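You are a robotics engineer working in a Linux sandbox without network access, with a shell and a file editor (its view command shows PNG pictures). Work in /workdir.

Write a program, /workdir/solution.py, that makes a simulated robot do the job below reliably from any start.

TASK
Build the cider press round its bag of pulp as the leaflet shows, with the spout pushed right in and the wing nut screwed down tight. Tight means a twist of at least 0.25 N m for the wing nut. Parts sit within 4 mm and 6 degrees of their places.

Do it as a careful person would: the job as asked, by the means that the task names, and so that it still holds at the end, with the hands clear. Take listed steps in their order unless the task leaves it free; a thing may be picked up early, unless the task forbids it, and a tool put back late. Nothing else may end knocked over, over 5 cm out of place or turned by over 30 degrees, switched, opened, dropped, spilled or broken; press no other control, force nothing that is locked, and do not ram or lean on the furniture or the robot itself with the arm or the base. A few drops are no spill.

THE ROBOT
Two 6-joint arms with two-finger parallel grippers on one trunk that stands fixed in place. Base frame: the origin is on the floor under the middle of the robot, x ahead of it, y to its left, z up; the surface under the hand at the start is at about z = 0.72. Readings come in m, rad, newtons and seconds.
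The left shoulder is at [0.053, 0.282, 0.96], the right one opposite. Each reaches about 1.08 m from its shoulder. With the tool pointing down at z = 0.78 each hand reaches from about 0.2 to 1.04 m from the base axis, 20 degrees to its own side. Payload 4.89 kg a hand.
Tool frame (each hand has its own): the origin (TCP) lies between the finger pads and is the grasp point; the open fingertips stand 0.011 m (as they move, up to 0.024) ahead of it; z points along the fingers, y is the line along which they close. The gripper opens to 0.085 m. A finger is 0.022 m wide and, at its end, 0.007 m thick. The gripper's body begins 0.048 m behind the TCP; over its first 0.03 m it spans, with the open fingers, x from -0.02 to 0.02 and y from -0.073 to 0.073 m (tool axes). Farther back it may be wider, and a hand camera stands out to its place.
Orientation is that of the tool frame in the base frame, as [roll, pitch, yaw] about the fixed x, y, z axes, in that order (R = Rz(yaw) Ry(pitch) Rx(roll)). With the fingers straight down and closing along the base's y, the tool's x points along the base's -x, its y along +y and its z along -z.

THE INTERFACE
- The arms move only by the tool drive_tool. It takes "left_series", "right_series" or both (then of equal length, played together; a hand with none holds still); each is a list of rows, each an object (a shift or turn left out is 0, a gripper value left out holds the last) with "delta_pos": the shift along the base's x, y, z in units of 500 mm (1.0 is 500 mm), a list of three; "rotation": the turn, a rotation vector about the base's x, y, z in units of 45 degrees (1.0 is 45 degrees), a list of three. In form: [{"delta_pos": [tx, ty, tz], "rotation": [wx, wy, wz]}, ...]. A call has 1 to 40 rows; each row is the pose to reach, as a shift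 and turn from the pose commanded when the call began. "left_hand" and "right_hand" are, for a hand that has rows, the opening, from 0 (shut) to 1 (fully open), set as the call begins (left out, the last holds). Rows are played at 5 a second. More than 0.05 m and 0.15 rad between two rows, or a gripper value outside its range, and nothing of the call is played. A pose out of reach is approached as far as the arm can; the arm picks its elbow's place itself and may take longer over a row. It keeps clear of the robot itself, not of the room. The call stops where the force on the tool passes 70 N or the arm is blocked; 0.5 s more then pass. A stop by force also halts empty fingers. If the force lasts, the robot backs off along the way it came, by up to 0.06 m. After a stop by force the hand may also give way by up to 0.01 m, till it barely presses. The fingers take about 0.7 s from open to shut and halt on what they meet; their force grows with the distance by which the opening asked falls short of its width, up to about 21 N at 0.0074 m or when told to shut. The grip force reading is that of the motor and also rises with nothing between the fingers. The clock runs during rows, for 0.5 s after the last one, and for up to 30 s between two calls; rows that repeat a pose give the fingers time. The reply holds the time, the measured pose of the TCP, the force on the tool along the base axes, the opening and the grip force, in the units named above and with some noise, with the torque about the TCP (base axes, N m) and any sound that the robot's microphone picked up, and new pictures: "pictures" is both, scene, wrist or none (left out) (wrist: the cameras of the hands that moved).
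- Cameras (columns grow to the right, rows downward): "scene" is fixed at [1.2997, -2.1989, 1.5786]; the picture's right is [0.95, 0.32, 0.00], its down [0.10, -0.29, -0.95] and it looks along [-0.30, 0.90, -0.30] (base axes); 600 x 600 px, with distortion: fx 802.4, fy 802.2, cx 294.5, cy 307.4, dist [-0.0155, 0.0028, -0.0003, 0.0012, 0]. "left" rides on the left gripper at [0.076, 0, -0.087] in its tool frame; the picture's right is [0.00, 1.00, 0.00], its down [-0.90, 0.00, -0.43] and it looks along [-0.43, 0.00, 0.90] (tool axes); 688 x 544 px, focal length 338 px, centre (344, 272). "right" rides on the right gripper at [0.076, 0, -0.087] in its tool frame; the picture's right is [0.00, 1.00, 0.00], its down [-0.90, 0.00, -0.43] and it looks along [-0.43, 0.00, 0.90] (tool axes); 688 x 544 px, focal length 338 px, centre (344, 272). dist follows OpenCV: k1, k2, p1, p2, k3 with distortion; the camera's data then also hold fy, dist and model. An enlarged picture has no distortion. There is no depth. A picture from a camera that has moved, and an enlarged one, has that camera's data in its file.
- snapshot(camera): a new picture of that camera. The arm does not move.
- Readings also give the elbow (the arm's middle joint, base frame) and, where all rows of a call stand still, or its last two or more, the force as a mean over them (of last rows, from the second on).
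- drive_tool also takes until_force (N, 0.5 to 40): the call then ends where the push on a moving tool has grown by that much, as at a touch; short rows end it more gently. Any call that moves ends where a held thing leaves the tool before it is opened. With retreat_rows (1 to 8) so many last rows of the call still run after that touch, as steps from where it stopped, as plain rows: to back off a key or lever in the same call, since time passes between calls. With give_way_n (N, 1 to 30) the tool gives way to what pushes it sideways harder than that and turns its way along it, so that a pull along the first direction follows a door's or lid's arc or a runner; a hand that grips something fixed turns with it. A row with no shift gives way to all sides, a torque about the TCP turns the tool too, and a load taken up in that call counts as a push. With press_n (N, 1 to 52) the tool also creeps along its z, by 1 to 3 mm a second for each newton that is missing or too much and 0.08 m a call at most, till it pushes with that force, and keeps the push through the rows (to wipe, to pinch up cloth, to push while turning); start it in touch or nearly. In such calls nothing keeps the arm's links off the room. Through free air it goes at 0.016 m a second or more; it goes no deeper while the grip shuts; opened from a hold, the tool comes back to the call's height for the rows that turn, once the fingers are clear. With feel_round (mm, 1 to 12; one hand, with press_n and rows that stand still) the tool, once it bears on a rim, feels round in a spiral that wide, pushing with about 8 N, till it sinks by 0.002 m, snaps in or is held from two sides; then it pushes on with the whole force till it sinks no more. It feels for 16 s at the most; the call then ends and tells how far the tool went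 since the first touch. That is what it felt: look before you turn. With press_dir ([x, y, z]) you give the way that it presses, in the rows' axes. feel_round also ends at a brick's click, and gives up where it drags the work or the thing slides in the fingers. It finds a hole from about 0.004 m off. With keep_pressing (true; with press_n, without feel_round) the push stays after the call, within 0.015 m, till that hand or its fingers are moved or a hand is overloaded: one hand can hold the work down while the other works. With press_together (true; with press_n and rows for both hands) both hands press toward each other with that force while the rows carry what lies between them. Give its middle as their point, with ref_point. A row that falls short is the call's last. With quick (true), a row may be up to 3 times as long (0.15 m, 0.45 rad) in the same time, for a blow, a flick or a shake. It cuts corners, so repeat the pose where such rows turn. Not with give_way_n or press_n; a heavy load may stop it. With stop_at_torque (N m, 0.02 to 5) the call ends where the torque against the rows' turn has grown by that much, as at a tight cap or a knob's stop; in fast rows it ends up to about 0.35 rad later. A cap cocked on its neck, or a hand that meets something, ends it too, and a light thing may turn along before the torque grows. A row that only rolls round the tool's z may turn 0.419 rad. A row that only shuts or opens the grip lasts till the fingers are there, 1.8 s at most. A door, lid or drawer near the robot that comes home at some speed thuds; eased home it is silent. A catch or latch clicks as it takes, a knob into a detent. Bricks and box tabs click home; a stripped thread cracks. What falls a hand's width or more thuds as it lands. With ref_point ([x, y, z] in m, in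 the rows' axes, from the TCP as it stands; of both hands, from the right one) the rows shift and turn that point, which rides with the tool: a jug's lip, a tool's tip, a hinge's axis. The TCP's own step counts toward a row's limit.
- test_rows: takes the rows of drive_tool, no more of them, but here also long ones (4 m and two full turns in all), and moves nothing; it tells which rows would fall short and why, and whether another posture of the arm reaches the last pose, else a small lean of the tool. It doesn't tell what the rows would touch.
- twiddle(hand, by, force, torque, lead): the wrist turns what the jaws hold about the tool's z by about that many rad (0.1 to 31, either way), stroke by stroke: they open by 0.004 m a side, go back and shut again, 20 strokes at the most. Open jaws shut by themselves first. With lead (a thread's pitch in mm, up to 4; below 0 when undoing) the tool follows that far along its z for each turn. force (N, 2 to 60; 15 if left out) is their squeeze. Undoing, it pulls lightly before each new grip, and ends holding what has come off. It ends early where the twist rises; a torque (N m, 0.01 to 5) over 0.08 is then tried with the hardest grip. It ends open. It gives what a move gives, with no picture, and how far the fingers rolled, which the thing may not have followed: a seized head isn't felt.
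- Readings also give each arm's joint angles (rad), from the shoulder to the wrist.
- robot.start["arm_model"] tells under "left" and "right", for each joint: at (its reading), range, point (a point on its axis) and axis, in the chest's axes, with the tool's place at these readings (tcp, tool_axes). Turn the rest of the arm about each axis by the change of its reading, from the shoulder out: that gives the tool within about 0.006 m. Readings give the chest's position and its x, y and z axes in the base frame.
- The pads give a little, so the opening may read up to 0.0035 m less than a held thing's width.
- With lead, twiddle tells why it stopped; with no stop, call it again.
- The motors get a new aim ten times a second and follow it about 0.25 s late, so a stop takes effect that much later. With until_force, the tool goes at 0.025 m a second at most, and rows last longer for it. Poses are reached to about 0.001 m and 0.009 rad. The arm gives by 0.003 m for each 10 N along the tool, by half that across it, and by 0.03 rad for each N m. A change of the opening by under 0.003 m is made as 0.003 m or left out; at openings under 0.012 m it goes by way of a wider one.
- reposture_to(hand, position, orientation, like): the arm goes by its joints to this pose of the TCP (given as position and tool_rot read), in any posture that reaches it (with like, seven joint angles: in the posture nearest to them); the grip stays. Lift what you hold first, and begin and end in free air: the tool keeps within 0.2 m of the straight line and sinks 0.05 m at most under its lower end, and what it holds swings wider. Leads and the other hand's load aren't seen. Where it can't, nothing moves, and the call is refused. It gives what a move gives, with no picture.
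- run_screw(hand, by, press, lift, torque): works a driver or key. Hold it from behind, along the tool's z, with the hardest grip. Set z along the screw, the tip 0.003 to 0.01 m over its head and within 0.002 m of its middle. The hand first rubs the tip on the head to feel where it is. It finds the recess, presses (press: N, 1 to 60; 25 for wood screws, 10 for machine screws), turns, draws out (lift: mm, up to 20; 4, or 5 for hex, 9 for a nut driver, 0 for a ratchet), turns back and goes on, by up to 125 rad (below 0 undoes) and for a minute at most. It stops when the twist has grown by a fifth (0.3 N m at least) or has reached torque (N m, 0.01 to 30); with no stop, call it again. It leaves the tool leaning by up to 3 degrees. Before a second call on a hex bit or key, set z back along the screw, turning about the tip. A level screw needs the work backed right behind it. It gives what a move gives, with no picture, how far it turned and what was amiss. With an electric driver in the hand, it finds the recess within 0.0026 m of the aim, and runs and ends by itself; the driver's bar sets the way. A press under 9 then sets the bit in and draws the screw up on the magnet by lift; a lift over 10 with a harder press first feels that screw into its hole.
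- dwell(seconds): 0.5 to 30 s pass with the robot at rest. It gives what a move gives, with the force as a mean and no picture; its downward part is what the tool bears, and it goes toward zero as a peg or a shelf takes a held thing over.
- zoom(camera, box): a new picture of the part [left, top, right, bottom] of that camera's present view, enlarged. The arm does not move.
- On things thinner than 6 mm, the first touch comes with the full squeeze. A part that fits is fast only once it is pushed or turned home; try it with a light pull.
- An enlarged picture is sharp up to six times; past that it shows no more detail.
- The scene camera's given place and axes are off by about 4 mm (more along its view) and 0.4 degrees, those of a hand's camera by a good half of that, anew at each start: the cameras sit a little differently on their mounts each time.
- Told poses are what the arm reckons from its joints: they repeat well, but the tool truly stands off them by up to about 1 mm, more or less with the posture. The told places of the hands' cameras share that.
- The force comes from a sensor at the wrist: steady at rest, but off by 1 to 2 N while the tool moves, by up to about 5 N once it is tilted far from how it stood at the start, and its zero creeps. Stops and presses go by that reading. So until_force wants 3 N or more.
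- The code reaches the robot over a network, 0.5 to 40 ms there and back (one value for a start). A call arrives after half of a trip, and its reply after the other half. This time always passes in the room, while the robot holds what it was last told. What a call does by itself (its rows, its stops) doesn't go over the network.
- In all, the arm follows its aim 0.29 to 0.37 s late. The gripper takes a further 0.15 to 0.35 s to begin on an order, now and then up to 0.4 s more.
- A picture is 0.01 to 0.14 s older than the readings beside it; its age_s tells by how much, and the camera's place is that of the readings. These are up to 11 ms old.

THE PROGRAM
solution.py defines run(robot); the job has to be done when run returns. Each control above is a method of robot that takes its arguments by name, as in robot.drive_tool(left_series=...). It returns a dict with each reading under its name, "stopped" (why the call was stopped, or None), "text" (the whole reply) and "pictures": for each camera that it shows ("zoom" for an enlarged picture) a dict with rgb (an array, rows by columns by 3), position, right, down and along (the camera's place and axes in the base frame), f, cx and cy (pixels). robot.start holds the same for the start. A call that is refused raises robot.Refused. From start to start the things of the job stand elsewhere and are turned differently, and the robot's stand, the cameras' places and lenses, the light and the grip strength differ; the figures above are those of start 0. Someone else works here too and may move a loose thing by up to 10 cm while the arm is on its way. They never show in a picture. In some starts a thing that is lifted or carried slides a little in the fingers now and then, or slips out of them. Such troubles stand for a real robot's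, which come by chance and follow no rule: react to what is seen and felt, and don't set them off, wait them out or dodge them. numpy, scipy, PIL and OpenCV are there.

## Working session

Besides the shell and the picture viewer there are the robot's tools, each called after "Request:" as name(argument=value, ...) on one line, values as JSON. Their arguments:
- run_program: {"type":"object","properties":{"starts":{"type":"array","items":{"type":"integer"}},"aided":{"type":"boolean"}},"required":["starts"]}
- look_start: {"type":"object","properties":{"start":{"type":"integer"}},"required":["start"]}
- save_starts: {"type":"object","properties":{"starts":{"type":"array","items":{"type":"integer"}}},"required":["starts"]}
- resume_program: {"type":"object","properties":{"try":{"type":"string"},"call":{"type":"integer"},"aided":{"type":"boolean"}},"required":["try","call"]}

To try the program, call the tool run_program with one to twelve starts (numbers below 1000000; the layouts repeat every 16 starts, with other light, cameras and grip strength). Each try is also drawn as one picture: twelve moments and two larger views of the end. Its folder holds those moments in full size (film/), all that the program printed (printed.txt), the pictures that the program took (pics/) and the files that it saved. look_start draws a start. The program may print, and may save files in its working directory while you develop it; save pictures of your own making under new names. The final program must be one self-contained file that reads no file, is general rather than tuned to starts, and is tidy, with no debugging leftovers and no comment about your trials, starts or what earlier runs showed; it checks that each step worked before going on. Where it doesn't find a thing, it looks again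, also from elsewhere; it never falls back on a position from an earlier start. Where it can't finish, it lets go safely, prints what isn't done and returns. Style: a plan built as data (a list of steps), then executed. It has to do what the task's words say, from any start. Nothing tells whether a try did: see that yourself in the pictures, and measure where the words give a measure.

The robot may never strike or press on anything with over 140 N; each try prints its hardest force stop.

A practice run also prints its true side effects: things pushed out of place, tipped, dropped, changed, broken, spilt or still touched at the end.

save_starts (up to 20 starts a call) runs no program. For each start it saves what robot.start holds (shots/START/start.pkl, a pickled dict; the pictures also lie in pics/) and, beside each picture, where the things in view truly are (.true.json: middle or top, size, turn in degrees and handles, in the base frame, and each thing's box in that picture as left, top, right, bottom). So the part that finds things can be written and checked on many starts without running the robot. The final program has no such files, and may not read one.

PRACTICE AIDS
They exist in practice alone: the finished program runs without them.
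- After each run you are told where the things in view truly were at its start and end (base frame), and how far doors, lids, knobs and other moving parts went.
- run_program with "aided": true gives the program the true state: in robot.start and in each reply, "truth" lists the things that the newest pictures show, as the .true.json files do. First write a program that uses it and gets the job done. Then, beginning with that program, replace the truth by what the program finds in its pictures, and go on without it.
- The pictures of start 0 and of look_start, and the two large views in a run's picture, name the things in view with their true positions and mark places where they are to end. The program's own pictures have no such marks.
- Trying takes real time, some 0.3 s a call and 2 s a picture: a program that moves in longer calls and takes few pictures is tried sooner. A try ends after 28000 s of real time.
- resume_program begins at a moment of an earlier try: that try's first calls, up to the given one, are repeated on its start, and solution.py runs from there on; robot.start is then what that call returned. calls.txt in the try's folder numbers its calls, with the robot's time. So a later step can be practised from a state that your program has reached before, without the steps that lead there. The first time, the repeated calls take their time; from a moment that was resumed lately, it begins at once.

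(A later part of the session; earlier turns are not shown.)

```bash
cd /workdir && cat src/60_handling.py
```

```text
# ---------------------------------------------------------------------------------------------
# Taking things up and setting them down
# ---------------------------------------------------------------------------------------------

HOVER = 0.07
# Shifts to try, one after another, where a part lands on the edge of its seat.
NUDGES = [(0, 0), (0, 0), (0.0015, 0), (-0.0015, 0), (0, 0.0015), (0, -0.0015)]
Choice = namedtuple('Choice', 'rating hand grip pose')


def best_of(choices):
    return max(choices, key=lambda choice: choice.rating)


def anywhere(hand, grip):
    """The rating of a hand and grip for a thing that has no particular place to go."""
    return np.inf


class Handler(Bench):
    """Chooses hands and grips, and watches what they hold."""

    def rating(self, hand, tools, width, rise, ignore=()):
        """Above 0 where the hand can work at these tool poses, and above 1 where it can with ease."""
        room = self.room(tools, width, ignore=ignore)
        ease = hand.ease(*tools, shift(z=rise) @ tools[0]) if room > 0 else -1
        if ease <= 0:
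            return -1
        space = self.apart(hand.body(shift(z=rise) @ tools[0]), self.other(hand).parked) - ARM_SPACING
        least = min(ease / 0.25, room / 0.006, space / 0.06, (self.arm_room(hand, tools) - 0.005) / 0.02, 1)
        return least + 0.1 * min(ease, 1) + 3 * min(room, 0.03) if least > 0 else -1

    def best_turn(self, hand, kind, pose, grip, width, rise, ignore=()):
        """Of the turns that leave a thing at that pose the same, the one that suits this grip best."""
        poses = [pose @ turn(z=angle) for angle in kind.turns]
        return best_of(Choice(self.rating(hand, [pose @ grip], width, rise, ignore), hand, grip, pose)
                       for pose in poses)

    def best_pick(self, hand, thing, grip):
        return self.best_turn(hand, thing.kind, thing.pose, grip, thing.kind.opening, HOVER, [thing])

    def choose(self, thing, suits):
        """The hand and grip for a thing; suits(hand, grip) rates them for where it is going."""
        choices = []
        for grip in thing.kind.grips:
            for hand in self.hands:
                pick = self.best_pick(hand, thing, grip)
                rating = min(pick.rating, suits(hand, grip)) if pick.rating > 0 else -1
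                failures = sum(tried.hand is hand and tried.grip is grip for tried in thing.tries)
                choices.append(pick._replace(rating=rating * 0.2 ** failures))
            if best_of(choices).rating > 1:
                break
        return best_of(choices)

    def take(self, thing, choice):
        """Look at the thing from close by, grip it and lift it."""
        kind, hand, grip = thing.kind, choice.hand, choice.grip
        thing.tries.append(choice)
        self.last_seen = thing.pose[:3, 3]
        self.travel(hand, choice.pose @ grip @ shift(z=-HOVER), kind.opening)
        picture = hand.look(apply(choice.pose, np.vstack([kind.shape.outline[:, :3], dots(0.02, kind.height)])))
        pose = settled(picture, kind, choice.pose, 0.004)
        log('close', kind.name, picture.support(kind.outer, pose, 0.0006), six(pose, choice.pose))  #DEV
        mark(picture, kind.shape, pose, 'close ' + kind.name)  #DEV
        if picture.support(kind.outer, pose, 0.0006) < 0.4:
            self.things.remove(thing)
            raise Setback(f'the {kind.name} was not where it had been')
        thing.pose = pose
        self.grasp(hand, thing, grip)
        self.things.remove(thing)
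        self.lift(hand)

    def lift(self, hand):
        """Bring a thing just gripped off the table."""
        aside = self.way_out(hand)
        hand.move(shift(z=0.004) @ hand.aim, shift(*aside, 0.004) @ hand.aim, shift(*aside, 0.03) @ hand.aim, step=0.01)
        if not hand.holds():
            raise Setback(f'the {hand.load.kind.name} did not come up with the fingers')

    def grasp(self, hand, thing, grip):
        """From close above the thing, go down round it and shut the fingers."""
        tool = thing.pose @ grip
        hand.move(tool @ shift(z=-0.04))
        if hand.touch(tool, 6, 0.004):
            hand.move(tool @ shift(z=-HOVER))
            raise Setback(f'the fingers met something on their way to the {thing.kind.name}')
        hand.rest(0.0)
        ahead, _, deeper = (inv(hand.tool) @ tool)[:3, 3]
        hand.load = Thing(thing.kind, shift(ahead, 0, deeper) @ inv(grip))
        hand.gripped = hand.load.pose
        if not hand.holds():
            self.let_go(hand)
            raise Setback(f'the fingers did not close on the {thing.kind.name}')

    def way_out(self, hand):
        """The least level shift that brings a thing just gripped out from under the pan and its spout."""
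        bulk = moved_balls(hand.tool @ hand.load.pose, hand.load.kind.columns)
        below = [thing for thing in self.things if thing is not self.pan]
        shifts = grid(span(0.04, 0.005), span(0.04, 0.005), [0.0])
        for aside in shifts[np.argsort(norm(shifts, axis=1))]:
            if (self.gaps(bulk[:, :3] + aside, bulk[:, 3:], below).min() > 0.003 and not aside.any()
                    or self.gaps((bulk[:, :3] + aside) * (1, 1, 0), bulk[:, 3:]).min() > 0.005
                    and self.room([shift(*aside * share) @ hand.tool for share in (0.5, 1)], hand.width) > 0):
                return aside[:2]
        return np.zeros(2)

    def measure_load(self, hand):
        """See how the load lies in the fingers now."""
        kind, tool = hand.load.kind, hand.tool
        if not hand.holds():
            raise Setback(f'the {kind.name} is not in the fingers')
        outline = apply(hand.load.pose, (kind.held or kind.shape).outline[:, :3])
        picture = hand.look(apply(tool, np.vstack([outline + (0.02, 0, 0), outline - (0.02, 0, 0)])))
        pose = in_fingers(picture, kind, tool, hand.gripped)
        mark(picture, kind.held or kind.shape, pose, 'held ' + kind.name)  #DEV
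        hand.load.pose = inv(tool) @ pose

    def measure_pan(self, hand):
        """Bring the pan's place up to date from where the hand stands, unless the hoop hides it."""
        picture = hand.look(apply(self.pan.pose, dots(0.145, RIM_HEIGHT, 16)))
        pose = picture.fit(PAN, self.pan.pose, [0.002, 0.002, 1e-5, 1e-5, 1e-5, 0.01])
        log('pan', hand.side, picture.support(RIM, pose), picture.support(PAN, pose), six(pose, self.pan.pose))  #DEV
        mark(picture, PAN, pose, 'pan')  #DEV
        if picture.support(RIM, pose) > 0.2:
            self.pan.pose = pose
        elif not any(thing.kind is THE_HOOP for thing in self.built):
            raise Setback('the pan is not where it was')

    def lower(self, hand, seat, mouth):
        """Lower the load, slowly from mouth above its seat on; returns how far above the seat it stops."""
        target = seat @ inv(hand.load.pose)
        slow = shift(z=mouth + 0.006) @ target
        # The plate's long bore rubs on the spindle unless the hand gives way to it.
        guard = {'force': 9, 'give_way_n': 3} if hand.load.kind is THE_PLATE else {'force': 5}
        if hand.aim[2, 3] < slow[2, 3] + 0.003 or not hand.touch(slow, 5, 0.005):
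            hand.touch(shift(z=-0.008) @ target, step=0.0015, **guard)
        log('lower', hand.load.kind.name, six(hand.tool @ hand.load.pose, seat), hand.force)  #DEV
        return hand.tool[2, 3] - target[2, 3]

    def put_in(self, hand, seat, clear, mouth, play=0.005):
        """Bring the load over its seat in the pan and lower it to within play; all are heights above the seat."""
        self.travel(hand, shift(z=clear) @ self.pan.pose @ seat @ inv(hand.load.pose))
        for nudge in NUDGES:
            self.measure_load(hand)
            if hand.load.kind is not THE_PLATE:
                self.measure_pan(hand)
            place = self.pan.pose @ seat @ shift(*nudge)
            hand.move(shift(z=clear) @ place @ inv(hand.load.pose))
            if abs(self.lower(hand, place, mouth)) < play:
                return
            hand.move(shift(z=clear) @ place @ inv(hand.load.pose), step=0.02)
        raise Setback(f'the {hand.load.kind.name} does not go into its place')

    def let_go(self, hand, rise=HOVER):
        """Open the fingers a little and rise; returns the thing, with its pose in the base frame."""
        thing, hand.load = hand.load, None
        thing.pose = hand.tool @ thing.pose
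        self.last_seen = thing.pose[:3, 3]
        hand.rest(max(thing.kind.width, hand.width) + 0.012)
        hand.move(shift(z=rise) @ hand.aim, step=0.025)
        return thing

    def on_table(self, place):
        """Whether the place is about among those where things stood at first, and so safely on the table."""
        return cv2.pointPolygonTest(self.ground, tuple(place[:2]), True) > -0.02

    def free_places(self, radius):
        """Places with room for a thing of that radius among those on the table, the handiest for both arms first."""
        places = grid(WORK_AREA[0][::5], WORK_AREA[1][::5], [self.table])
        places = places[[self.on_table(place) for place in places]]
        gaps = self.gaps(places, radius)
        reach = cdist(places[:, :2], [hand.base[:2] for hand in self.hands]).max(1)
        order = np.argsort(np.maximum(reach, 0.7) - 2 * np.minimum(gaps, 0.06))
        return places[order[gaps[order] > 0.02]]

    def free_pose(self, hand):
        """Where this hand can set its load down."""
        kind, grip = hand.load.kind, inv(hand.load.pose)
        for place, angle in product(self.free_places(kind.radius), ANY_TURN[::3]):
            if self.rating(hand, [shift(*place) @ turn(z=angle) @ grip], kind.opening, HOVER) > 1:
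                return shift(*place) @ turn(z=angle)
        raise Setback(f'there is no free place for the {kind.name}')

    def put_on_table(self, hand, pose):
        self.travel(hand, shift(z=0.04) @ pose @ inv(hand.load.pose))
        self.measure_load(hand)
        hand.move(shift(z=0.03) @ pose @ inv(hand.load.pose))
        self.lower(hand, pose, 0.002)
        thing = self.let_go(hand)
        thing.pose = shift(*thing.pose[:2, 3], pose[2, 3]) @ turn(z=heading(thing.pose))
        self.things.append(thing)
```

```bash
cd /workdir/runs/036_start62 && awk -F'[][]' '$2>=395 && $2<=470' log.txt | grep -v "spot block" | cut -c1-260 | head -50; echo; grep -n "left the tool" trace.txt | cut -c1-60
```

```text
[406] cands 0.70/0.84 0.70/0.82 0.62/0.24 0.61/0.24 0.60/0.19 0.60/0.27 0.56/0.38 0.54/0.22 0.53/0.18 0.48/0.21 0.43/0.16 0.40/0.25
[415] NOTE fallen block 0.9174 [0.7936, -0.248, 0.7472] [-0.5235, -0.852, 0.0005] [0.4102, -0.2526, -0.8763]
[415] cands 
[415] NOTE pick right 0.054 0.0 0.5234 1.0472 [-0.013, 0.0075, 0.0216]
[420] NOTE rest 0.0 [680.0, -120.0, 719.8, 0.0, 0.0, 2356.2]
[422] SETBACK the block slipped from the right hand 
[426] view pan right 1.0 [-0.1, -0.2, -0.0, -0.0, 0.0, -0.1]
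[427] confirm block 0.0125 [-7.0, -5.3, 0.5, 0.0, 0.0, -0.1]
[459] cands 0.61/0.38 0.61/0.38 0.60/0.39 0.57/0.39 0.51/0.39 0.48/0.39 0.46/0.33 0.44/0.39 0.24/0.20 0.24/0.39 0.22/0.23 0.20/0.10
[468] cands 0.58/0.12 0.58/0.15 0.56/0.20 0.51/0.13 0.49/0.08 0.49/0.06 0.48/0.11 0.46/0.12 0.44/0.15 0.44/0.08 0.43/0.07 0.42/0.08

253:[361] t 771.4 right [0.7995, -0.236, 0.9502] [3.138, -0.
285:[421] t 885.4 right [0.7857, -0.2515, 1.0306] [3.108, 0.
```

```bash
cd /workdir && cat src/65_fallen.py
```

```text
# ---------------------------------------------------------------------------------------------
# Parts that have fallen
# ---------------------------------------------------------------------------------------------

SEARCH_STEP, SEARCH_REACH = 0.006, 0.27
GUTTER_DEPTH = 0.02
SEARCH_PLACES = [(0.55, -0.15), (0.55, -0.52), (0.55, 0.22), (0.75, -0.33), (0.75, 0.05)]
MOST_LEAN = 1.1
SLOT_OFFSETS = (0.0, 0.004, -0.004, 0.008, -0.008)
FREE = np.array([0.003, 0.003, 0.003, 0.1, 0.1, 0.1])


def across_ring(width, height):
    return [(shift(z=height) @ turn(z=angle), width) for angle in ANY_TURN[:12]]


def across_wall(radius, height):
    return [(turn(z=angle) @ shift(radius, 0, height / 2) @ turn(x=np.pi / 2), height) for angle in ANY_TURN[::2]]


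# Where the fingers can close on a fallen part: a frame whose y runs from pad to pad, and the width there.
PINCHES = {
    A_STAVE: [(shift(z=height) @ turn(z=angle), width) for height in (0.108, 0.08)
              for angle, width in ((0, STAVE_WIDTH), (np.pi / 2, STAVE_THICKNESS))],
    THE_SPOUT: [(shift(0.005, 0, 0.007), SPOUT_WIDTH), (shift(z=0.004) @ turn(z=np.pi / 2), SPOUT_LENGTH),
                (shift(0.008, 0, 0.007) @ turn(x=np.pi / 2), SPOUT_HEIGHT)],
    THE_HOOP: [(turn(z=angle) @ shift(TAB_RADIUS, 0, 0.03) @ turn(z=np.pi / 2), 0.004) for angle in (0, np.pi)]
    + across_wall(0.079, HOOP_HEIGHT),
    THE_PLATE: across_ring(0.046, 0.025) + across_wall(0.055, 0.014),
    THE_BLOCK: across_ring(0.054, BLOCK_HEIGHT / 2) + across_wall(0.018, BLOCK_HEIGHT),
    THE_WASHER: across_ring(0.042, WASHER_HEIGHT / 2) + across_wall(0.014, WASHER_HEIGHT),
    THE_NUT: across_ring(0.036, NUT_HEIGHT / 2) + across_wall(0.008, NUT_HEIGHT),
}


def lean(pose):
    """The angle between a pose's z and straight down."""
    return np.arccos(np.clip(-pose[2, 2], -1, 1))


def as_fallen(kind, width):
    """The kind as it is seen and held when it lies anyhow, with that width between the fingers."""
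    points = kind.solid.outline[::3, :3]
    return replace(kind, shape=kind.solid, held=None, columns=np.c_[points, np.full(len(points), 0.002)],
                   width=width, opening=min(width + 0.018, FULL_OPENING))


def fallen_grips(kind, pose, table):
    """The ways to grip a thing that lies at that pose: each a penalty, the thing as it is then held, and the grip."""
    ends = [pose, pose @ shift(z=kind.height) @ turn(x=np.pi)] if kind.reversible else [pose]
    for end, (frame, width) in product(ends, PINCHES[kind]):
        thing = Thing(as_fallen(kind, width), end)
        fingers = np.vstack([gripper_balls(opening) for opening in (width + 0.005, thing.kind.opening)])
        tips = grid([-0.011, 0.011], [-width / 2 - 0.007, width / 2 + 0.007], [fingertip(width)])
        for angle, roll in product(ANY_TURN, (0, np.pi)):
            aimed = frame @ turn(y=angle) @ turn(z=roll)
            rising = (end @ aimed)[2]
            for depth in (0.008, 0.003) if lean(end @ aimed) < MOST_LEAN else ():
                grip = aimed @ shift(z=(depth - 0.011 * abs(rising[0])) / -rising[2] - fingertip(width))
                balls = moved_balls(end @ grip, fingers)
                if (apply(end @ grip, tips)[:, 2].min() > table + 0.0005 and (balls[:, 2] - balls[:, 3]).min() > table
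                        and (cdist(balls[:, :3], thing.outline()) - balls[:, 3:]).min() > 0):
                    yield lean(end @ aimed) + 40 * (0.008 - depth), thing, grip


def tumbles(kind):
    """Rotations that between them come near every way in which a thing of that kind can lie."""
    step = min(0.25, 1.2 * SEARCH_STEP / kind.size)
    steepest = np.pi / 2 if kind.reversible or kind is THE_HOOP else np.pi
    spins = {A_STAVE: ANY_TURN[:12:6], THE_NUT: ANY_TURN[:12], THE_SPOUT: ANY_TURN}.get(kind, [0.0])
    return [turn(z=bearing) @ turn(y=tilt) @ turn(z=spin)
            for tilt in np.linspace(0, steepest, int(steepest / step) + 2)
            for bearing in np.linspace(0, 2 * np.pi, int(2 * np.pi * np.sin(tilt) / step) + 1, endpoint=False)
            for spin in spins]


def polished(views, kind, pose, doubt):
    """The pose of a thing that lies anyhow, with its points within doubt of where that pose has them."""
    centred = shift(*kind.middle)
    trials = np.random.default_rng(0).normal(size=(4, 400, 6)) / (1, 1, 1, kind.size, kind.size, kind.radius)
    trials[:, 0] = 0
    for spread, steps in zip(doubt * np.array([0.6, 0.4, 0.25, 0.15]), trials):
        pose = views.best(kind.solid, pose @ centred @ twist(steps * spread) @ inv(centred), spread)
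        pose = views.best(kind.solid, turned_copies(pose, 0.05), spread)
    return views.fit(kind.solid, pose, FREE, (0.002, 0.0012), pose @ centred)


class Rescuer(Handler):
    """Finds parts that lie anyhow, and stands them up again."""

    def fetch(self, kind, suits, which=None):
        """Returns a hand that holds a thing of that kind in a way that suits where it is going."""
        for hand in self.hands:
            if hand.load is not None and hand.load.kind is kind:
                if suits(hand, inv(hand.gripped)) > 0:
                    return hand
                self.put_on_table(hand, self.free_pose(hand))
        for _ in range(4):
            if self.missing(kind):
                self.find_again(kind)
            thing = self.known(kind)[0] if which is None else which()
            choice = self.choose(thing, suits)
            log('choice', kind.name, choice.rating, choice.hand.side, six(choice.grip @ inv(DOWN)), six(choice.pose))  #DEV
            if choice.rating > 0:
                self.take(thing, choice)
                return choice.hand
            self.pass_on(thing, suits)
        raise Setback(f'no hand can take the {kind.name} in a way that suits')

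    def pass_on(self, thing, suits):
        """Move a thing to a place on the table from where a hand can take it in a way that suits."""
        kind = thing.kind
        pick = self.choose(thing, anywhere)
        if pick.rating <= 0:
            return self.clear_round(thing)
        takers = [(hand, grip) for grip in kind.grips for hand in self.hands if suits(hand, grip) > 0]
        if takers:
            for place, angle in product(self.free_places(kind.radius)[:40], ANY_TURN[::2]):
                there = Thing(kind, shift(*place) @ turn(z=angle))
                if (self.rating(pick.hand, [there.pose @ pick.grip], kind.opening, HOVER, [thing]) > 1
                        and any(self.best_pick(hand, there, grip).rating > 1 for hand, grip in takers)):
                    self.take(thing, pick)
                    return self.put_on_table(pick.hand, there.pose)
        raise Setback(f'no hand can bring the {kind.name} to its place')

    def clear_round(self, thing):
        """Move aside a loose part that keeps the fingers from this thing, or else get the thing out anyhow."""
        for part in sorted(self.things, key=lambda part: norm(part.pose[:2, 3] - thing.pose[:2, 3])):
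            if part.kind in LOOSE_PARTS and 0 < norm(part.pose[:2, 3] - thing.pose[:2, 3]) < part.kind.radius + 0.1:
                pick = self.choose(part, anywhere)
                if pick.rating > 0:
                    log('NOTE clear', part.kind.name)  #DEV
                    self.take(part, pick)
                    return self.put_on_table(pick.hand, self.free_pose(pick.hand))
        self.things.remove(thing)
        self.last_seen = thing.pose[:3, 3]
        if not self.rescue(thing.kind, thing.pose):
            self.drag_out(self.fallen[0])

    def find_again(self, kind):
        """Find a missing part, and stand it up again if it has fallen."""
        for attempt in range(6):
            self.fallen = []
            if kind is A_STAVE:
                self.count_staves()
            elif attempt == 0:
                with suppress(Setback):
                    self.survey(kind)
            if not self.missing(kind):
                return
            pose = self.find_fallen(kind)
            if kind.reversible and pose[2, 2] < 0:
                pose = pose @ shift(z=kind.height) @ turn(x=np.pi)
            if kind is not A_STAVE and pose[2, 2] > np.cos(0.1) and pose[2, 3] < self.table + 0.004:
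                return self.things.append(Thing(kind, shift(*pose[:2, 3], self.table) @ turn(z=heading(pose))))
            if not self.rescue(kind, pose):
                if self.known(kind):    # A stave can wait till the racks are empty.
                    return
                self.drag_out(self.fallen[0])
        raise Setback(f'the {kind.name} could not be stood up again')

    def rescue(self, kind, pose):
        """Take up a thing that lies anyhow and set it down in a better way; returns whether a hand could."""
        self.fallen = [Thing(as_fallen(kind, 0.0), pose)]
        hand = self.pick_up(kind, pose)
        if hand is not None:
            self.set_up(hand)
        return hand is not None

    def look_round(self, place, points=None):
        """Views of a place from four sides, enlarged to the points if any are given."""
        pictures = []
        hands = sorted((hand for hand in self.hands if hand.load is None), key=lambda hand: norm(hand.base - place))
        for side in (-2.3, -0.8, 0.8, 2.3):
            for hand in hands:
                view = self.viewpoint(hand, place, 0.33, side, 0.3 * np.cos(side), 0.3 * np.sin(side))
                if view is not None and self.rating(hand, [view], FULL_OPENING, 0.0) > 0:
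                    self.travel(hand, view, FULL_OPENING)
                    pictures.append(hand.look(points))
                    break
        return Views(pictures) if len(pictures) > 1 else None

    def find_fallen(self, kind):
        """The pose of a thing that lies anyhow, looked for first where it was last seen."""
        enough = 0.35 if kind is THE_HOOP else 0.6
        for x, y in [self.last_seen[:2], *SEARCH_PLACES]:
            place = np.array([x, y, self.table + 0.05])
            views = self.look_round(place)
            pose = views and self.search_fallen(views, kind, place)
            dump(self, kind, place, views, pose)  #DEV
            if pose is None or views.support(kind.solid, pose, 0.001) < 0.7 * enough:
                continue
            middle = apply(pose, kind.middle)
            self.fallen = [Thing(as_fallen(kind, 0.0), pose)]
            views = self.look_round(middle, middle + 1.3 * (self.fallen[0].outline() - middle)) or views
            pose, self.fallen = polished(views, kind, pose, 0.004), []
            log('NOTE fallen', kind.name, views.support(kind.solid, pose, 0.001), apply(pose, kind.middle), pose[:3, 2], pose[:3, 0])  #DEV
            dump(self, kind, None, views, pose)  #DEV
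            if views.support(kind.solid, pose, 0.001) > enough:
                return pose
        raise Setback(f'the {kind.name} could not be found')

    def reliefs(self, corner, count):
        """Height maps of what a thing may rest on: the table, the things, and those with the pan's gutter.

        They have a cell to a millimetre. A last map shows what is near enough to lean on.
        """
        maps = np.full((4, count, count), self.table, np.float32)
        for x, y, top, radius in sorted(self.columns(), key=lambda column: column[2]):
            centre = np.round((np.array([y, x]) - corner[::-1]) * 1000).astype(int).tolist()
            heights = top, top - GUTTER_DEPTH * (radius == RIM_RADIUS), top
            for relief, height, margin in zip(maps[1:], heights, (-3, -3, 8)):
                cv2.circle(relief, centre, int(radius * 1000) + margin, height, -1)
        return maps

    def resting_poses(self, views, kind, place):
        """Batches of poses near the place, in which a thing is held up and shows its colour in the views."""
        spots = grid(span(SEARCH_REACH, SEARCH_STEP), span(SEARCH_REACH, SEARCH_STEP), [self.table]) + (*place[:2], 0)
        above = grid(span(0.012, 0.012), span(0.012, 0.012), np.arange(0.005, 0.26, 0.01))
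        spots = spots[[(views.votes(kind.solid.colour, spot + above) > 1).any() for spot in spots], :2]
        corner = place[:2] - SEARCH_REACH - 0.1
        maps = self.reliefs(corner, int(2000 * (SEARCH_REACH + 0.1)))

        def cells(offsets):
            return np.round(offsets[:, :2] * 1000).astype(int) @ (maps.shape[2], 1)

        under = cells(spots - corner)
        for rotation in tumbles(kind):
            centred = rotation @ shift(*-kind.middle)
            points = apply(centred, kind.solid.outline[::5, :3])
            *lifts, leaning = maps.reshape(4, -1).take(cells(points)[:, None] + under, 1) - np.float32(points[:, 2:])
            heights = np.array([lift.max(0) for lift in lifts])
            downhill = points[points[:, 2].argmin(), :2]
            ahead = points[:, :2] @ downhill / max(norm(downhill), 1e-6)
            kept = abs(np.diff(heights, axis=0, prepend=0)) > 0.003
            for side in (ahead > -0.008, ahead < 0.008):
                kept &= leaning[side].max(0) > heights - 0.006
            poses = np.tile(centred, (kept.sum(), 1, 1))
            poses[:, :3, 3] += np.c_[spots[kept.nonzero()[1]], heights[kept]]
            coloured = (views.votes(kind.solid.colour, apply(poses, kind.solid.faces)) > 1).mean(1) > 0.8
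            if coloured.any():
                yield poses[coloured]

    def search_fallen(self, views, kind, place):
        """The likeliest pose of a thing that lies anyhow near the place, or None."""
        rough = kind.solid._replace(outline=kind.solid.outline[::5])
        batches = [poses[np.argsort(-views.scores(rough, poses, 0.004))[:20]]
                   for poses in self.resting_poses(views, kind, place)]
        if not batches:
            return None
        poses = np.concatenate(batches)
        scores, middles = views.scores(kind.solid, poses, 0.004), apply(poses, kind.middle)
        others = [thing.pose for thing in self.known(kind)]
        others += [self.pan.pose @ thing.pose for thing in self.built if thing.kind is kind]
        taken = np.vstack([np.empty((0, 3))] + [apply(other, kind.solid.faces) for other in others])
        hollow = [self.pan, *self.known(THE_LEAFLET), *self.known(A_RACK)]

        def is_new(poses):
            centres = apply(poses, kind.middle)
            return (cdist(centres, taken).min(1, initial=1.0) > 0.015) & (self.gaps(centres, ignore=hollow) > 0.001)

        scores, found = scores * is_new(poses), []
        while len(found) < 12 and scores.max() > 0:
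            best = scores.argmax()
            found.append(polished(views, kind, poses[best], 0.006))
            CANDS.append((scores[best], views.support(kind.solid, found[-1], 0.001), found[-1]))  #DEV
            scores[(norm(middles - middles[best], axis=1) < 0.02) & (poses[:, :3, 2] @ poses[best, :3, 2] > 0.8)] = 0
        return max((pose for pose in found if is_new(pose[None])[0]),
                   key=lambda pose: views.support(kind.solid, pose, 0.001), default=None)

    def can_work_at(self, hand, tool, opening):
        """A rating of the hand's way to a fallen thing, along its fingers."""
        if (moved_balls(tool, gripper_balls(opening))[:, 2:] @ (1, -1)).min() < self.table - 0.005:
            return -1
        return self.rating(hand, [tool, tool @ shift(z=-HOVER)], opening, HOVER, self.fallen)

    def slot_for(self, hand, kind, grip):
        """A pose in a free slot of a rack for a stave that is held by that grip, or None."""
        slots = [(rack, rack.pose @ shift(x, y, RACK_FLOOR)) for rack in self.known(A_RACK) for x, y in RACK_SLOTS]
        rests = [slot @ turn(z=angle) for rack, slot in slots for angle in kind.turns
                 if self.gaps(slot[None, :3, 3] + (0, 0, RACK_HEIGHT), ignore=[rack, *self.fallen])[0] > 0.02]
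        ratings = [self.rating(hand, [pose @ grip], kind.opening, HOVER, self.fallen) for pose in rests]
        return rests[np.argmax(ratings)] if max(ratings, default=-1) > 0.3 else None

    def rest_for(self, hand, kind, grip, tipped):
        """A pose in which to set down a thing that is held by that grip, tipped by so much, or None."""
        if kind.solid is SOLID_STAVE and not tipped:
            return self.slot_for(hand, kind, grip)
        axis = np.cross(grip[:3, 2], (0, 0, -1))
        stance = turn(*axis * tipped / max(norm(axis), 1e-6)) @ shift(*-kind.middle)
        stance = shift(z=-apply(stance, kind.solid.outline[:, :3])[:, 2].min()) @ stance
        places = [shift(*place) @ turn(z=angle) for place in self.free_places(kind.size)[:60:6]
                  for angle in ANY_TURN[::3]]
        ratings = [self.can_work_at(hand, place @ stance @ grip, kind.opening) for place in places]
        places = [places[index] for index in np.argsort(ratings)[::-1] if ratings[index] > 0.3]
        if kind.solid is SOLID_STAVE:    # It is only laid down so that a hand can take it from there to a rack.
            takers = [(taker, thing.pose @ hold, thing.kind.opening)
                      for (_, thing, hold), taker in product(fallen_grips(A_STAVE, stance, 0.0), self.hands)
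                      if lean(hold) < MOST_LEAN and self.slot_for(taker, thing.kind, hold) is not None]
            places = (place for place in places
                      if any(self.can_work_at(taker, place @ tool, opening) > 0.7 for taker, tool, opening in takers))
        return next((place @ stance for place in places), None)

    @staticmethod
    def tippings(kind, grip):
        """How far from upright a thing held by that grip can be set down, the least first."""
        angles = (0.0, np.pi / 2) if kind.solid is SOLID_STAVE else np.arange(0, 1.7, 0.2)
        return [angle for angle in angles if abs(lean(grip) - angle) < MOST_LEAN]

    def pick_up(self, kind, pose):
        """Take up a fallen thing by the grip that lets it be set down most nearly upright.

        Returns the hand, or None if no hand can get at it.
        """
        ways = [(penalty + 4 * tipped + 0.8 * abs(lean(grip) - tipped), thing, grip, tipped)
                for penalty, thing, grip in fallen_grips(kind, pose, self.table)
                for tipped in self.tippings(kind, grip)]
        hands = [hand for hand in self.hands if hand.load is None]
        for (_, thing, grip, tipped), hand in product(sorted(ways, key=lambda way: way[0]), hands):
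            tool = thing.pose @ grip
            if (not any(norm(difference(tool, tried)) < 0.1 for tried in self.fumbles)
                    and self.can_work_at(hand, tool, thing.kind.opening) > 0.2
                    and self.rest_for(hand, thing.kind, grip, tipped) is not None):
                break
        else:
            return None
        log('NOTE pick', hand.side, thing.kind.width, tipped, lean(tool), lean(grip), grip[:3, 3])  #DEV
        self.fumbles.append(tool)
        self.travel(hand, tool @ shift(z=-HOVER), thing.kind.opening)
        self.grasp(hand, thing, grip)
        self.fallen, self.last_seen = [], hand.tool[:3, 3]
        if hand.load.outline(hand.tool)[:, 2].max() < self.table + 0.04:
            self.lift(hand)
        rises = (shift(z=rise) @ hand.aim for rise in np.arange(0.01, 0.2, 0.02))
        clear = next((tool for tool in rises if self.room([tool], hand.width, hand.load) > 0.012), hand.aim)
        if hand.touch(hand.raised(clear, 0.0), 12, 0.005):
            self.let_go(hand)
            raise Setback(f'the {kind.name} is caught')
        if not hand.holds():
            raise Setback(f'the {kind.name} did not come up with the fingers')
        return hand

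    def stand_in_slot(self, hand, slot):
        """Feel for a rack's slot with a stave that is held across its width; returns whether it went in."""
        above = [shift(z=RACK_HEIGHT + 0.006) @ slot @ shift(offset) @ inv(hand.load.pose) for offset in SLOT_OFFSETS]
        self.travel(hand, above[0])
        for offset, tool in zip(SLOT_OFFSETS, above):
            hand.move(tool)
            if self.lower(hand, slot @ shift(offset), RACK_HEIGHT - RACK_FLOOR) < 0.009:
                return True
            hand.move(tool, step=0.02)
        return False

    def set_up(self, hand):
        """Set a fallen thing down again as nearly upright as may be: a stave in a rack, all else on the table."""
        kind, grip = hand.load.kind, inv(hand.load.pose)
        for tipped in self.tippings(kind, grip):
            pose = self.rest_for(hand, kind, grip, tipped)
            if pose is None:
                continue
            log('NOTE rest', tipped, six(pose))  #DEV
            if tipped or kind.solid is not SOLID_STAVE:
                self.travel(hand, shift(z=0.04) @ pose @ grip)
                hand.touch(shift(z=-0.02) @ pose @ grip, 4)
            elif not self.stand_in_slot(hand, pose):
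                continue
            self.let_go(hand)
            return
        raise Setback(f'there is no free place for the {kind.name}')

    def ways_into_the_open(self, thing):
        """Level shifts, the shortest first, along which a thing can slide to where there is room round it."""
        points = thing.outline()

        def touching(way):
            return (self.gaps(points + way, ignore=[thing]) <= 0).sum()

        for length, bearing in product(np.arange(0.03, 0.22, 0.02), ANY_TURN):
            way = turn(z=bearing)[:3, 0] * length
            if (self.gaps(points + way, ignore=[thing]).min() > 0.03 and self.on_table((points + way).mean(0))
                    and all(touching(way * share) <= touching(0.0) for share in np.linspace(0.1, 0.9, 9))):
                yield way

    def drag_out(self, thing):
        """Draw a thing that is hemmed in into the open, with the shut fingertips pressed on top of it."""
        kind = thing.kind
        spots = apply(thing.pose, sorted(kind.solid.faces, key=lambda spot: norm(spot - kind.middle)))
        hands = [hand for hand in self.hands if hand.load is None]
        stances = [turn(*lean) @ turn(z=yaw) @ DOWN @ shift(z=-fingertip(0))
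                   for lean in [(0, 0), (0.3, 0), (-0.3, 0), (0, 0.3), (0, -0.3)] for yaw in ANY_TURN[::3]]
        for spot, way, hand, stance in product(spots, islice(self.ways_into_the_open(thing), 4), hands, stances):
            lowest = shift(*spot[:2], self.table + 0.004) @ stance
            tools = [shift(*way * share) @ lowest for share in np.linspace(0, 1, 7)]
            if self.rating(hand, tools, 0.0, 2 * HOVER, [thing]) > 0:
                break
        else:
            raise Setback(f'no hand can get at the {kind.name}')
        log('NOTE drag', kind.name, hand.side, way, spot, six(stance @ inv(DOWN)))  #DEV
        self.travel(hand, shift(z=thing.outline()[:, 2].max() - self.table + 0.015) @ lowest, 0.0)
        if hand.touch(lowest, 4):
            hand.play(hand.way(hand.aim, shift(*way) @ hand.aim, 0.006), press_n=5, press_dir=[0, 0, -1])
            hand.aim = hand.tool
        self.fallen, self.last_seen = [], hand.tool[:3, 3]
        hand.move(shift(z=HOVER) @ hand.aim)
```

```bash
cd /workdir/runs/036_start62 && awk -F'[][]' '$2>=414 && $2<=424' trace.txt | cut -c1-330; ls m*fallen*; grep -A3 "^42[01]\b" calls.txt | cut -c1-300 | head; cd /workdir; cat src/50_bench.py
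```

```text
[414] t 867.9 right [0.8341, -0.3063, 1.0702] [-3.065, 0.234, -0.6] w 0.0853 F [0.55, 0.33, -0.16] M [-0.01, 0.08, -0.03] {'right_hand': 1.0} None []
[416] t 875.5 right [0.7728, -0.2864, 0.8228] [3.119, 0.52, -2.133] w 0.0721 F [0.1, 0.0, 0.0] M [0.03, 0.02, -0.03] {'right_hand': 0.8470588235294116} None []
[417] t 876.6 right [0.7786, -0.2725, 0.797] [3.121, 0.526, -2.131] w 0.0721 F [0.6, 0.0, -1.4] M [0.13, 0.02, 0.0] {} None []
[418] t 879.5 right [0.7895, -0.2556, 0.7615] [3.121, 0.526, -2.131] w 0.0721 F [0.7, -0.4, -1.1] M [0.14, 0.04, 0.02] {'until_force': 6} None []
[419] t 881.4 right [0.7897, -0.2555, 0.7612] [3.117, 0.522, -2.133] w 0.052 F [0.4, -0.3, -0.95] M [0.09, 0.01, 0.0] {'right_hand': 0.0} None []
[420] t 882.7 right [0.7897, -0.2553, 0.7715] [3.117, 0.522, -2.133] w 0.052 F [0.5, -0.5, -0.7] M [0.11, 0.06, 0.01] {'until_force': 12} None []
[421] t 885.4 right [0.7857, -0.2515, 1.0306] [3.108, 0.466, -2.222] w 0.0064 F [1.8, 0.1, -1.4] M [0.08, 0.17, 0.05] {} stopped in row 8 (right hand): the held thing left the tool; the commanded pose is now the measured one ['heard: thud']
[422] t 886.7 right [0.7857, -0.2514, 1.0306] [3.11, 0.468, -2.222] w 0.0 F [1.7, -0.07, -1.3] M [0.09, 0.15, 0.05] {} None ['heard: thud, thud']
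[423] t 887.8 left [0.3801, 0.5458, 1.2003] [-3.14, 0.0, 3.138] w 0.0853 F [0.29, -0.08, 0.64] M [-0.04, 0.04, -0.02] {} None []
[424] t 889.2 right [0.7855, -0.2515, 1.0707] [3.11, 0.466, -2.222] w 0.0 F [0.9, 0.0, -1.0] M [0.09, 0.07, 0.03] {} None []
m415_fallen.jpg
420 882.7 s drive_tool
421 885.4 s drive_tool
422 886.7 s drive_tool
423 887.8 s drive_tool
424 889.2 s drive_tool
# ---------------------------------------------------------------------------------------------
# The table: where things are, and how the hands get about over them
# ---------------------------------------------------------------------------------------------

LOOKOUTS = [(0.58, -0.33), (0.58, 0.2), (0.42, -0.25), (0.66, -0.1), (0.42, 0.15), (0.7, -0.55), (0.7, 0.4)]
WORK_AREA = np.arange(0.28, 1.04, 0.004), np.arange(-0.84, 0.64, 0.004)
LEAFLET_LOOKOUTS = [(0.45, -0.3), (0.53, -0.38), (0.45, 0.3), (0.53, 0.38)]
ARM_SPACING = 0.065
# How far the middle of a way may be shifted ahead and to the arm's own side.
DETOURS = [(0.0, 0.0), (0.08, 0.08), (0.12, 0.0), (0.0, 0.12), (-0.08, 0.08), (-0.1, 0.0)]
# Turn about the upright from the arm's bearing, lean towards the shoulder and lean to the side.
CALIBRATION_VIEWS = [(-2.1, 0.1, 0.0), (-1.0, 0.35, 0.25), (0.1, -0.1, -0.15), (1.2, 0.35, -0.25), (2.2, 0.1, 0.15)]


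def fence_line(start):
    """The y of the fence, from the table's edge in the first picture; if that is not clear, close by the arm."""
    data = start['pictures']['left']
    edges = np.array([shift(start['left_position'][0], y, NOMINAL_TABLE) for y in np.arange(0.42, 0.9, 0.004)])
    scores = Picture(data, table_tint(data['rgb'])).scores(TABLE_END, edges, 0.004, loose=True)
    return edges[scores.argmax() if scores.max() > 0.25 else 0, 1, 3] + FENCE_GAP


class Bench:
    """What is known of the things on the table, and safe ways between them."""

    def __init__(self, robot):
        self.robot = robot
        self.fence = fence_line(robot.start)
        self.hands = [Hand(robot, side, self.fence) for side in ('left', 'right')]
        self.table = NOMINAL_TABLE
        self.things, self.built, self.fallen, self.fumbles = [], [], [], []
        self.ground = self.last_seen = None

    def known(self, kind):
        return [thing for thing in self.things if thing.kind is kind]

    def missing(self, kind):
        """Whether a part of that kind has to be looked for; one that is known to lie fallen can wait to the last."""
        present = self.things + self.built + [hand.load for hand in self.hands if hand.load is not None]
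        present += self.fallen if self.known(kind) else []
        return sum(thing.kind.name == kind.name for thing in present) < (POCKET_COUNT if kind is A_STAVE else 1)

    @property
    def pan(self):
        return self.known(THE_PAN)[0]

    def other(self, hand):
        return self.hands[hand is self.hands[0]]

    def nearest_hand(self, place):
        return min(self.hands, key=lambda hand: (hand.load is not None, norm(hand.base[:2] - place[:2])))

    def columns(self, ignore=()):
        columns = [moved_balls(thing.pose, thing.kind.columns)
                   for thing in self.things + self.fallen if thing not in ignore]
        columns += [moved_balls(self.pan.pose @ thing.pose, thing.kind.columns)
                    for thing in self.built if thing not in ignore]
        return np.vstack([np.empty((0, 4))] + columns)

    def gaps(self, points, radius=0.0, ignore=()):
        """How far level discs of that radius round the points are from the nearest thing or the fence."""
        columns = self.columns(ignore)
        across = cdist(points[:, :2], columns[:, :2]) - columns[:, 3] - radius
        gaps = np.hypot(np.maximum(across, 0), np.maximum(points[:, 2:] - columns[:, 2], 0)).min(1, initial=1.0)
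        return np.minimum(gaps, self.fence - points[:, 1] - np.ravel(radius))

    def room(self, tools, width, load=None, ignore=()):
        """The least gap between the things and a gripper, with its load, at these tool poses."""
        tools = np.array(tools)
        balls = moved_balls(tools, gripper_balls(width))
        room = (self.gaps(balls[:, :3], ignore=ignore) - balls[:, 3]).min()
        if load is not None:
            room = min(room, self.gaps(*load.underside(tools), ignore).min())
        return room

    def arm_room(self, hand, tools):
        """The least gap between the arm's links and the things or the table, at these tool poses."""
        # The upper arm has to work close to the leaflet, so it gets no margin beyond the leaflet's own.
        balls = np.vstack([hand.links(tool, upper_arm=0.02) for tool in tools])
        return (np.minimum(self.gaps(balls[:, :3]), balls[:, 2] - self.table) - balls[:, 3]).min()

    @staticmethod
    def apart(first, second):
        """The gap between two bodies given as balls."""
        return (cdist(first[:, :3], second[:, :3]) - first[:, 3:] - second[:, 3]).min()

    def route(self, hand, target, width=None):
        """The corners of a free way up, over and down to the target, as high as the reach allows, or None."""
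        opening = hand.width if width is None else max(width, hand.width)
        needed = min(0.012, self.room([hand.aim, target], opening, hand.load) - 0.002)
        needed_by_arm = min(0.0, self.arm_room(hand, [hand.aim, target]) - 0.005)
        hanging = 0.03 if hand.load is None else max(0.03, target[2, 3] - hand.load.outline(target)[:, 2].min(),
                                                     hand.load.pose[2, 3])
        bystander = self.other(hand).body(self.other(hand).aim)
        spacing = min(ARM_SPACING, self.apart(hand.body(hand.aim), bystander)) - 0.01
        heights = self.table + hanging + np.arange(SPINDLE_HEIGHT + 0.04, 0.0, -0.03)
        for turned, (ahead, outward), height in product((0.5, 0.0, 0.99), DETOURS, heights):
            corners = [hand.raised(hand.aim, height), hand.raised(target, height), target]
            if (turned, ahead, outward) != (0.5, 0.0, 0.0):
                across = hand.way(*corners[:2])
                middle = across[len(across) // 2][:3, 3] + (ahead, outward * np.sign(hand.base[1]), 0)
                corners.insert(1, pose_of(across[int(len(across) * turned)][:3, :3], middle))
            poses = hand.path(corners, 0.015)
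            if (self.room(poses, opening, hand.load) > needed and hand.ease(*poses[1::3]) > -0.1
                    and self.arm_room(hand, poses[1::3]) > needed_by_arm
                    and all(self.apart(hand.body(pose), bystander) > spacing for pose in poses[1::3])):
                return corners
        return None

    def travel(self, hand, target, width=None, alone=True):
        """Take the hand to the target; alone parks the other hand first."""
        other = self.other(hand)
        if alone and norm(other.aim[:3, 3] - other.home[:3, 3]) > 0.02:
            if self.route(other, other.home) is None:
                self.travel(hand, hand.home, alone=False)
            self.travel(other, other.home, alone=False)
        corners = self.route(hand, target, width)
        if corners is None:
            raise Setback(f'there is no free way for the {hand.side} hand')
        hand.move(*corners, width=width)

    def park(self):
        inner = min(self.hands, key=lambda hand: hand.aim[0, 3])
        self.travel(inner, inner.home)

    def find_leaflet(self):
        """Find the leaflet, so that the hands can keep off it."""
        for x, y in LEAFLET_LOOKOUTS:
            hand, side = self.nearest_hand(np.array([x, y])), np.sign(y)
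            self.travel(hand, shift(x, y, self.table + 0.55) @ turn(z=side * np.pi / 2) @ DOWN, FULL_OPENING)
            picture = hand.look()
            poses = nearby(shift(x, y + side * 0.22, self.table), 0.28, 0.008, 0.2, 0.04)
            likely = poses[np.argsort(-picture.scores(LEAFLET, poses, 0.005))[:60:4]]
            pose = max((picture.fit(LEAFLET, guess, reaches=(0.008, 0.004, 0.002)) for guess in likely),
                       key=lambda pose: picture.support(LEAFLET, pose, 0.003))
            log('leaflet', picture.support(LEAFLET, pose, 0.003), six(pose))  #DEV
            mark(picture, LEAFLET, pose, 'leaflet')  #DEV
            if picture.support(LEAFLET, pose, 0.003) > 0.6:
                return self.things.append(Thing(THE_LEAFLET, pose))
        raise Setback('the leaflet could not be found')

    def survey(self, *kinds):
        """Find things of these kinds afresh, from one lookout after another."""
        old = [thing for thing in self.things if thing.kind in kinds]
        wanted = list(kinds) + [A_RACK] * (A_RACK in kinds)
        for x, y in LOOKOUTS:
            hand = self.nearest_hand(np.array([x, y]))
            lookout = hand.raised(shift(x, y, self.table) @ DOWN, self.table + 0.5)
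            if norm(lookout[:2, 3] - (x, y)) > 0.15:
                continue
            self.travel(hand, lookout, None if hand.load else FULL_OPENING)
            picture = hand.look()
            for kind in list(wanted):
                thing = self.spot(hand, picture, kind, old)
                if thing is not None:
                    self.things = [kept for kept in self.things if kept.kind is not kind or kept not in old]
                    self.things.append(thing)
                    wanted.remove(kind)
            if not wanted:
                return
        raise Setback('the ' + ' and the '.join(kind.name for kind in wanted) + ' could not be found')

    def spot(self, hand, picture, kind, ignore):
        """Search the picture for a thing of that kind, and confirm it in an enlarged picture."""
        places = grid(*WORK_AREA, [self.table])
        places = places[picture.shows(picture.project(places), 10) & (places[:, 1] < self.fence - FENCE_GAP)]
        turn_step = None if kind.marks is not None or len(kind.turns) > 2 else 0.007 / kind.radius
        taken = [thing for thing in self.things if thing not in ignore]
        for thing in taken:
            for x, y, _, radius in moved_balls(thing.pose, thing.kind.columns):
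                places = places[np.hypot(places[:, 0] - x, places[:, 1] - y) > radius + 0.008]
        for merit, guess in sorted(search(picture, kind.outer, places, turn_step), key=lambda found: -found[0]):
            thing = Thing(kind, guess)
            if merit < 0.3 or not picture.shows(picture.project(thing.outline())).all():
                continue
            close = hand.look(apply(guess, np.vstack([dots(kind.radius, 0.0), dots(kind.radius, kind.height)])))
            thing.pose = settled(close, kind, guess, 0.004, find_turn=True)
            log('spot', kind.name, hand.side, merit, likeness(close, kind, thing.pose), close.colour_match(kind.outer, thing.pose, True), close.support(kind.shape, thing.pose), six(thing.pose))  #DEV
            mark(close, kind.shape, thing.pose, kind.name)  #DEV
            if likeness(close, kind, thing.pose) > {THE_PAN: 0.33, THE_SPOUT: 0.7}.get(kind, 0.45):
                return thing
        return None

    @staticmethod
    def viewpoint(hand, place, distance, yaw, lean_in, lean_aside):
        """A tool pose that points at the place, leaning in further if the reach demands it, or None."""
        centre = shift(*place) @ turn(z=hand.bearing(shift(*place)))
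        views = (centre @ turn(lean_aside, -lean_in - more) @ turn(z=yaw) @ DOWN
                 @ shift(-0.01, 0, -distance / np.cos(lean_in + more) ** 0.5) for more in np.arange(0, 0.6, 0.05))
        return next((view for view in views if hand.ease(view) > 0.1), None)

    def pan_view(self, hand, yaw=0.0, lean_in=0.1, lean_aside=0.0):
        """A tool pose from which the whole pan shows above the fingers."""
        return self.viewpoint(hand, self.pan.pose[:3, 3] + (0, 0, RIM_HEIGHT), 0.25, yaw, lean_in, lean_aside)

    def in_sight(self, picture, shape):
        """As much of one of the pan's shapes as other things do not hide from the camera."""
        def unhidden(rows):
            rays = np.linspace(apply(self.pan.pose, rows[:, :3]), picture.camera[:3, 3], 60)
            return rows[self.gaps(rays.reshape(-1, 3), ignore=[self.pan]).reshape(60, -1).min(0) > 0.002]

        return shape._replace(outline=unhidden(shape.outline), faces=unhidden(shape.faces))

    def view_pan(self, hand):
        """Look at the pan from above, and search for it if it is not where it was."""
        for _ in range(3):
            self.travel(hand, self.pan_view(hand), None if hand.load else FULL_OPENING)
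            picture = hand.look(apply(self.pan.pose, dots(0.17, RIM_HEIGHT, 16)))
            kind = replace(THE_PAN, shape=self.in_sight(picture, PAN), outer=self.in_sight(picture, RIM))
            pose = max((settled(picture, kind, self.pan.pose, doubt, find_turn=True) for doubt in (0.002, 0.02)),
                       key=lambda pose: picture.support(kind.outer, pose, 0.0015))
            log('view pan', hand.side, picture.support(kind.outer, pose, 0.0015), six(pose, self.pan.pose))  #DEV
            mark(picture, kind.shape, pose, 'view')  #DEV
            if picture.support(kind.outer, pose, 0.0015) > 0.6:
                self.pan.pose = pose
                return
            self.survey(THE_PAN)
        raise Setback('the pan cannot be made out')

    def calibrate(self, hand):
        """Find how the camera truly sits on the hand, from views of the pan at several turns and leans."""
        pictures, edges = [], []
        for view in (self.pan_view(hand, *angles) for angles in CALIBRATION_VIEWS):
            if view is None:
                continue
            self.travel(hand, view, FULL_OPENING)
            picture = hand.look(apply(self.pan.pose, dots(0.15, RIM_HEIGHT, 16)))
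            offsets = grid(span(0.016, 0.002), span(0.016, 0.002), span(0.012, 0.004), [0], [0], [0])
            pose = picture.best(PAN, self.pan.pose @ twist(offsets), 0.0015)
            pose = picture.fit(RIM, pose, [0.01, 0.01, 0.004, 0.004, 0.004, 1e-5])
            pose = picture.best(PAN, turned_copies(pose, 0.01, 0.08), 0.001)
            pose = picture.fit(PAN, pose, [0.01, 0.01, 0.004, 0.006, 0.006, 0.1], (0.002, 0.001, 0.0007))
            log('cal view', hand.side, picture.support(RIM, pose), picture.support(PAN, pose), six(pose, self.pan.pose))  #DEV
            in_view = picture.support(RIM, pose) > 0.3
            if in_view:
                pictures.append(picture)
                edges.append(picture.edges(PAN, pose, 0.0007))
        if len(pictures) < 3:
            raise Setback('the pan is not where it was')
        # The unknowns, in units of their likely sizes: the mount, the pan, and the arm's error at each view.
        sizes = np.array([[0.003] * 3 + [0.005] * 3, [0.02, 0.02, 0.001, 1e-4, 1e-4, 0.1]]
                         + [[0.0002] * 3 + [0.0005] * 3] * len(pictures))
        level = shift(z=self.table - self.pan.pose[2, 3]) @ self.pan.pose

        def errors(unknowns):
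            mount, moved, *strays = twist(unknowns.reshape(-1, 6) * sizes)
            misfits = [picture.misfit(found, level @ moved, picture.told @ stray @ mount)
                       for picture, found, stray in zip(pictures, edges, strays)]
            return np.concatenate([softened(np.concatenate(misfits), 0.7), unknowns])

        unknowns = least_squares(errors, np.zeros(sizes.size), max_nfev=40).x.reshape(-1, 6)
        log('cal', hand.side, unknowns[:2] * sizes[:2] * 1000, 'strays', abs(unknowns[2:]).max(0))  #DEV
        if abs(unknowns[2:]).max() > 10:
            raise Setback(f'the views of the {hand.side} camera do not agree')
        hand.correction, moved = twist(unknowns[:2] * sizes[:2])
        self.table += moved[2, 3] / 2
        self.pan.pose = shift(*(level @ moved)[:2, 3], self.table) @ turn(z=heading(level @ moved))
        if not in_view:
            self.view_pan(hand)

    @staticmethod
    def stave_in(hand, picture, slot):
        """The pose of the stave in a rack's slot, or None; if the picture leaves doubt, an enlarged one decides."""
        for doubtful in (True, False):
            guess = picture.best(STAVE_TOP, nearby(slot, 0.004, 0.0005), 0.0005)
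            pose = picture.fit(STAVE_TOP, guess, reaches=(0.001, 0.0008))
            support = picture.support(STAVE_TOP, pose)
            log('slot', doubtful, support)  #DEV
            if not (doubtful and 0.25 < support < 0.65):
                return pose if support > 0.45 else None
            picture = hand.look(apply(slot, dots(0.02, STAVE_LENGTH)))

    def count_staves(self):
        """Find the racks afresh, and the staves that stand in them."""
        self.survey(A_RACK)
        poses = []
        for rack in self.known(A_RACK):
            hand = self.nearest_hand(rack.pose[:3, 3])
            self.travel(hand, hand.raised(shift(*rack.pose[:3, 3]) @ DOWN, self.table + 0.33), FULL_OPENING)
            picture = hand.look(apply(rack.pose, grid([-0.06, 0.06], [-0.13, 0.13], [0.0, 0.13])))
            pose = settled(picture, A_RACK, rack.pose, 0.024)
            guesses = [picture.best(SLOTS, nearby(pose @ turn(z=angle), 0.004, 0.001), 0.001) for angle in A_RACK.turns]
            rack.pose = max((picture.fit(SLOTS, guess, reaches=(0.0015, 0.001)) for guess in guesses),
                            key=lambda pose: picture.support(SLOTS, pose, 0.001))
            mark(picture, SLOTS, rack.pose, 'staves')  #DEV
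            poses += [self.stave_in(hand, picture, rack.pose @ shift(x, y, RACK_FLOOR)) for x, y in RACK_SLOTS]
        self.things = [thing for thing in self.things if thing.kind is not A_STAVE]
        self.things += [Thing(A_STAVE, pose) for pose in poses if pose is not None]
```

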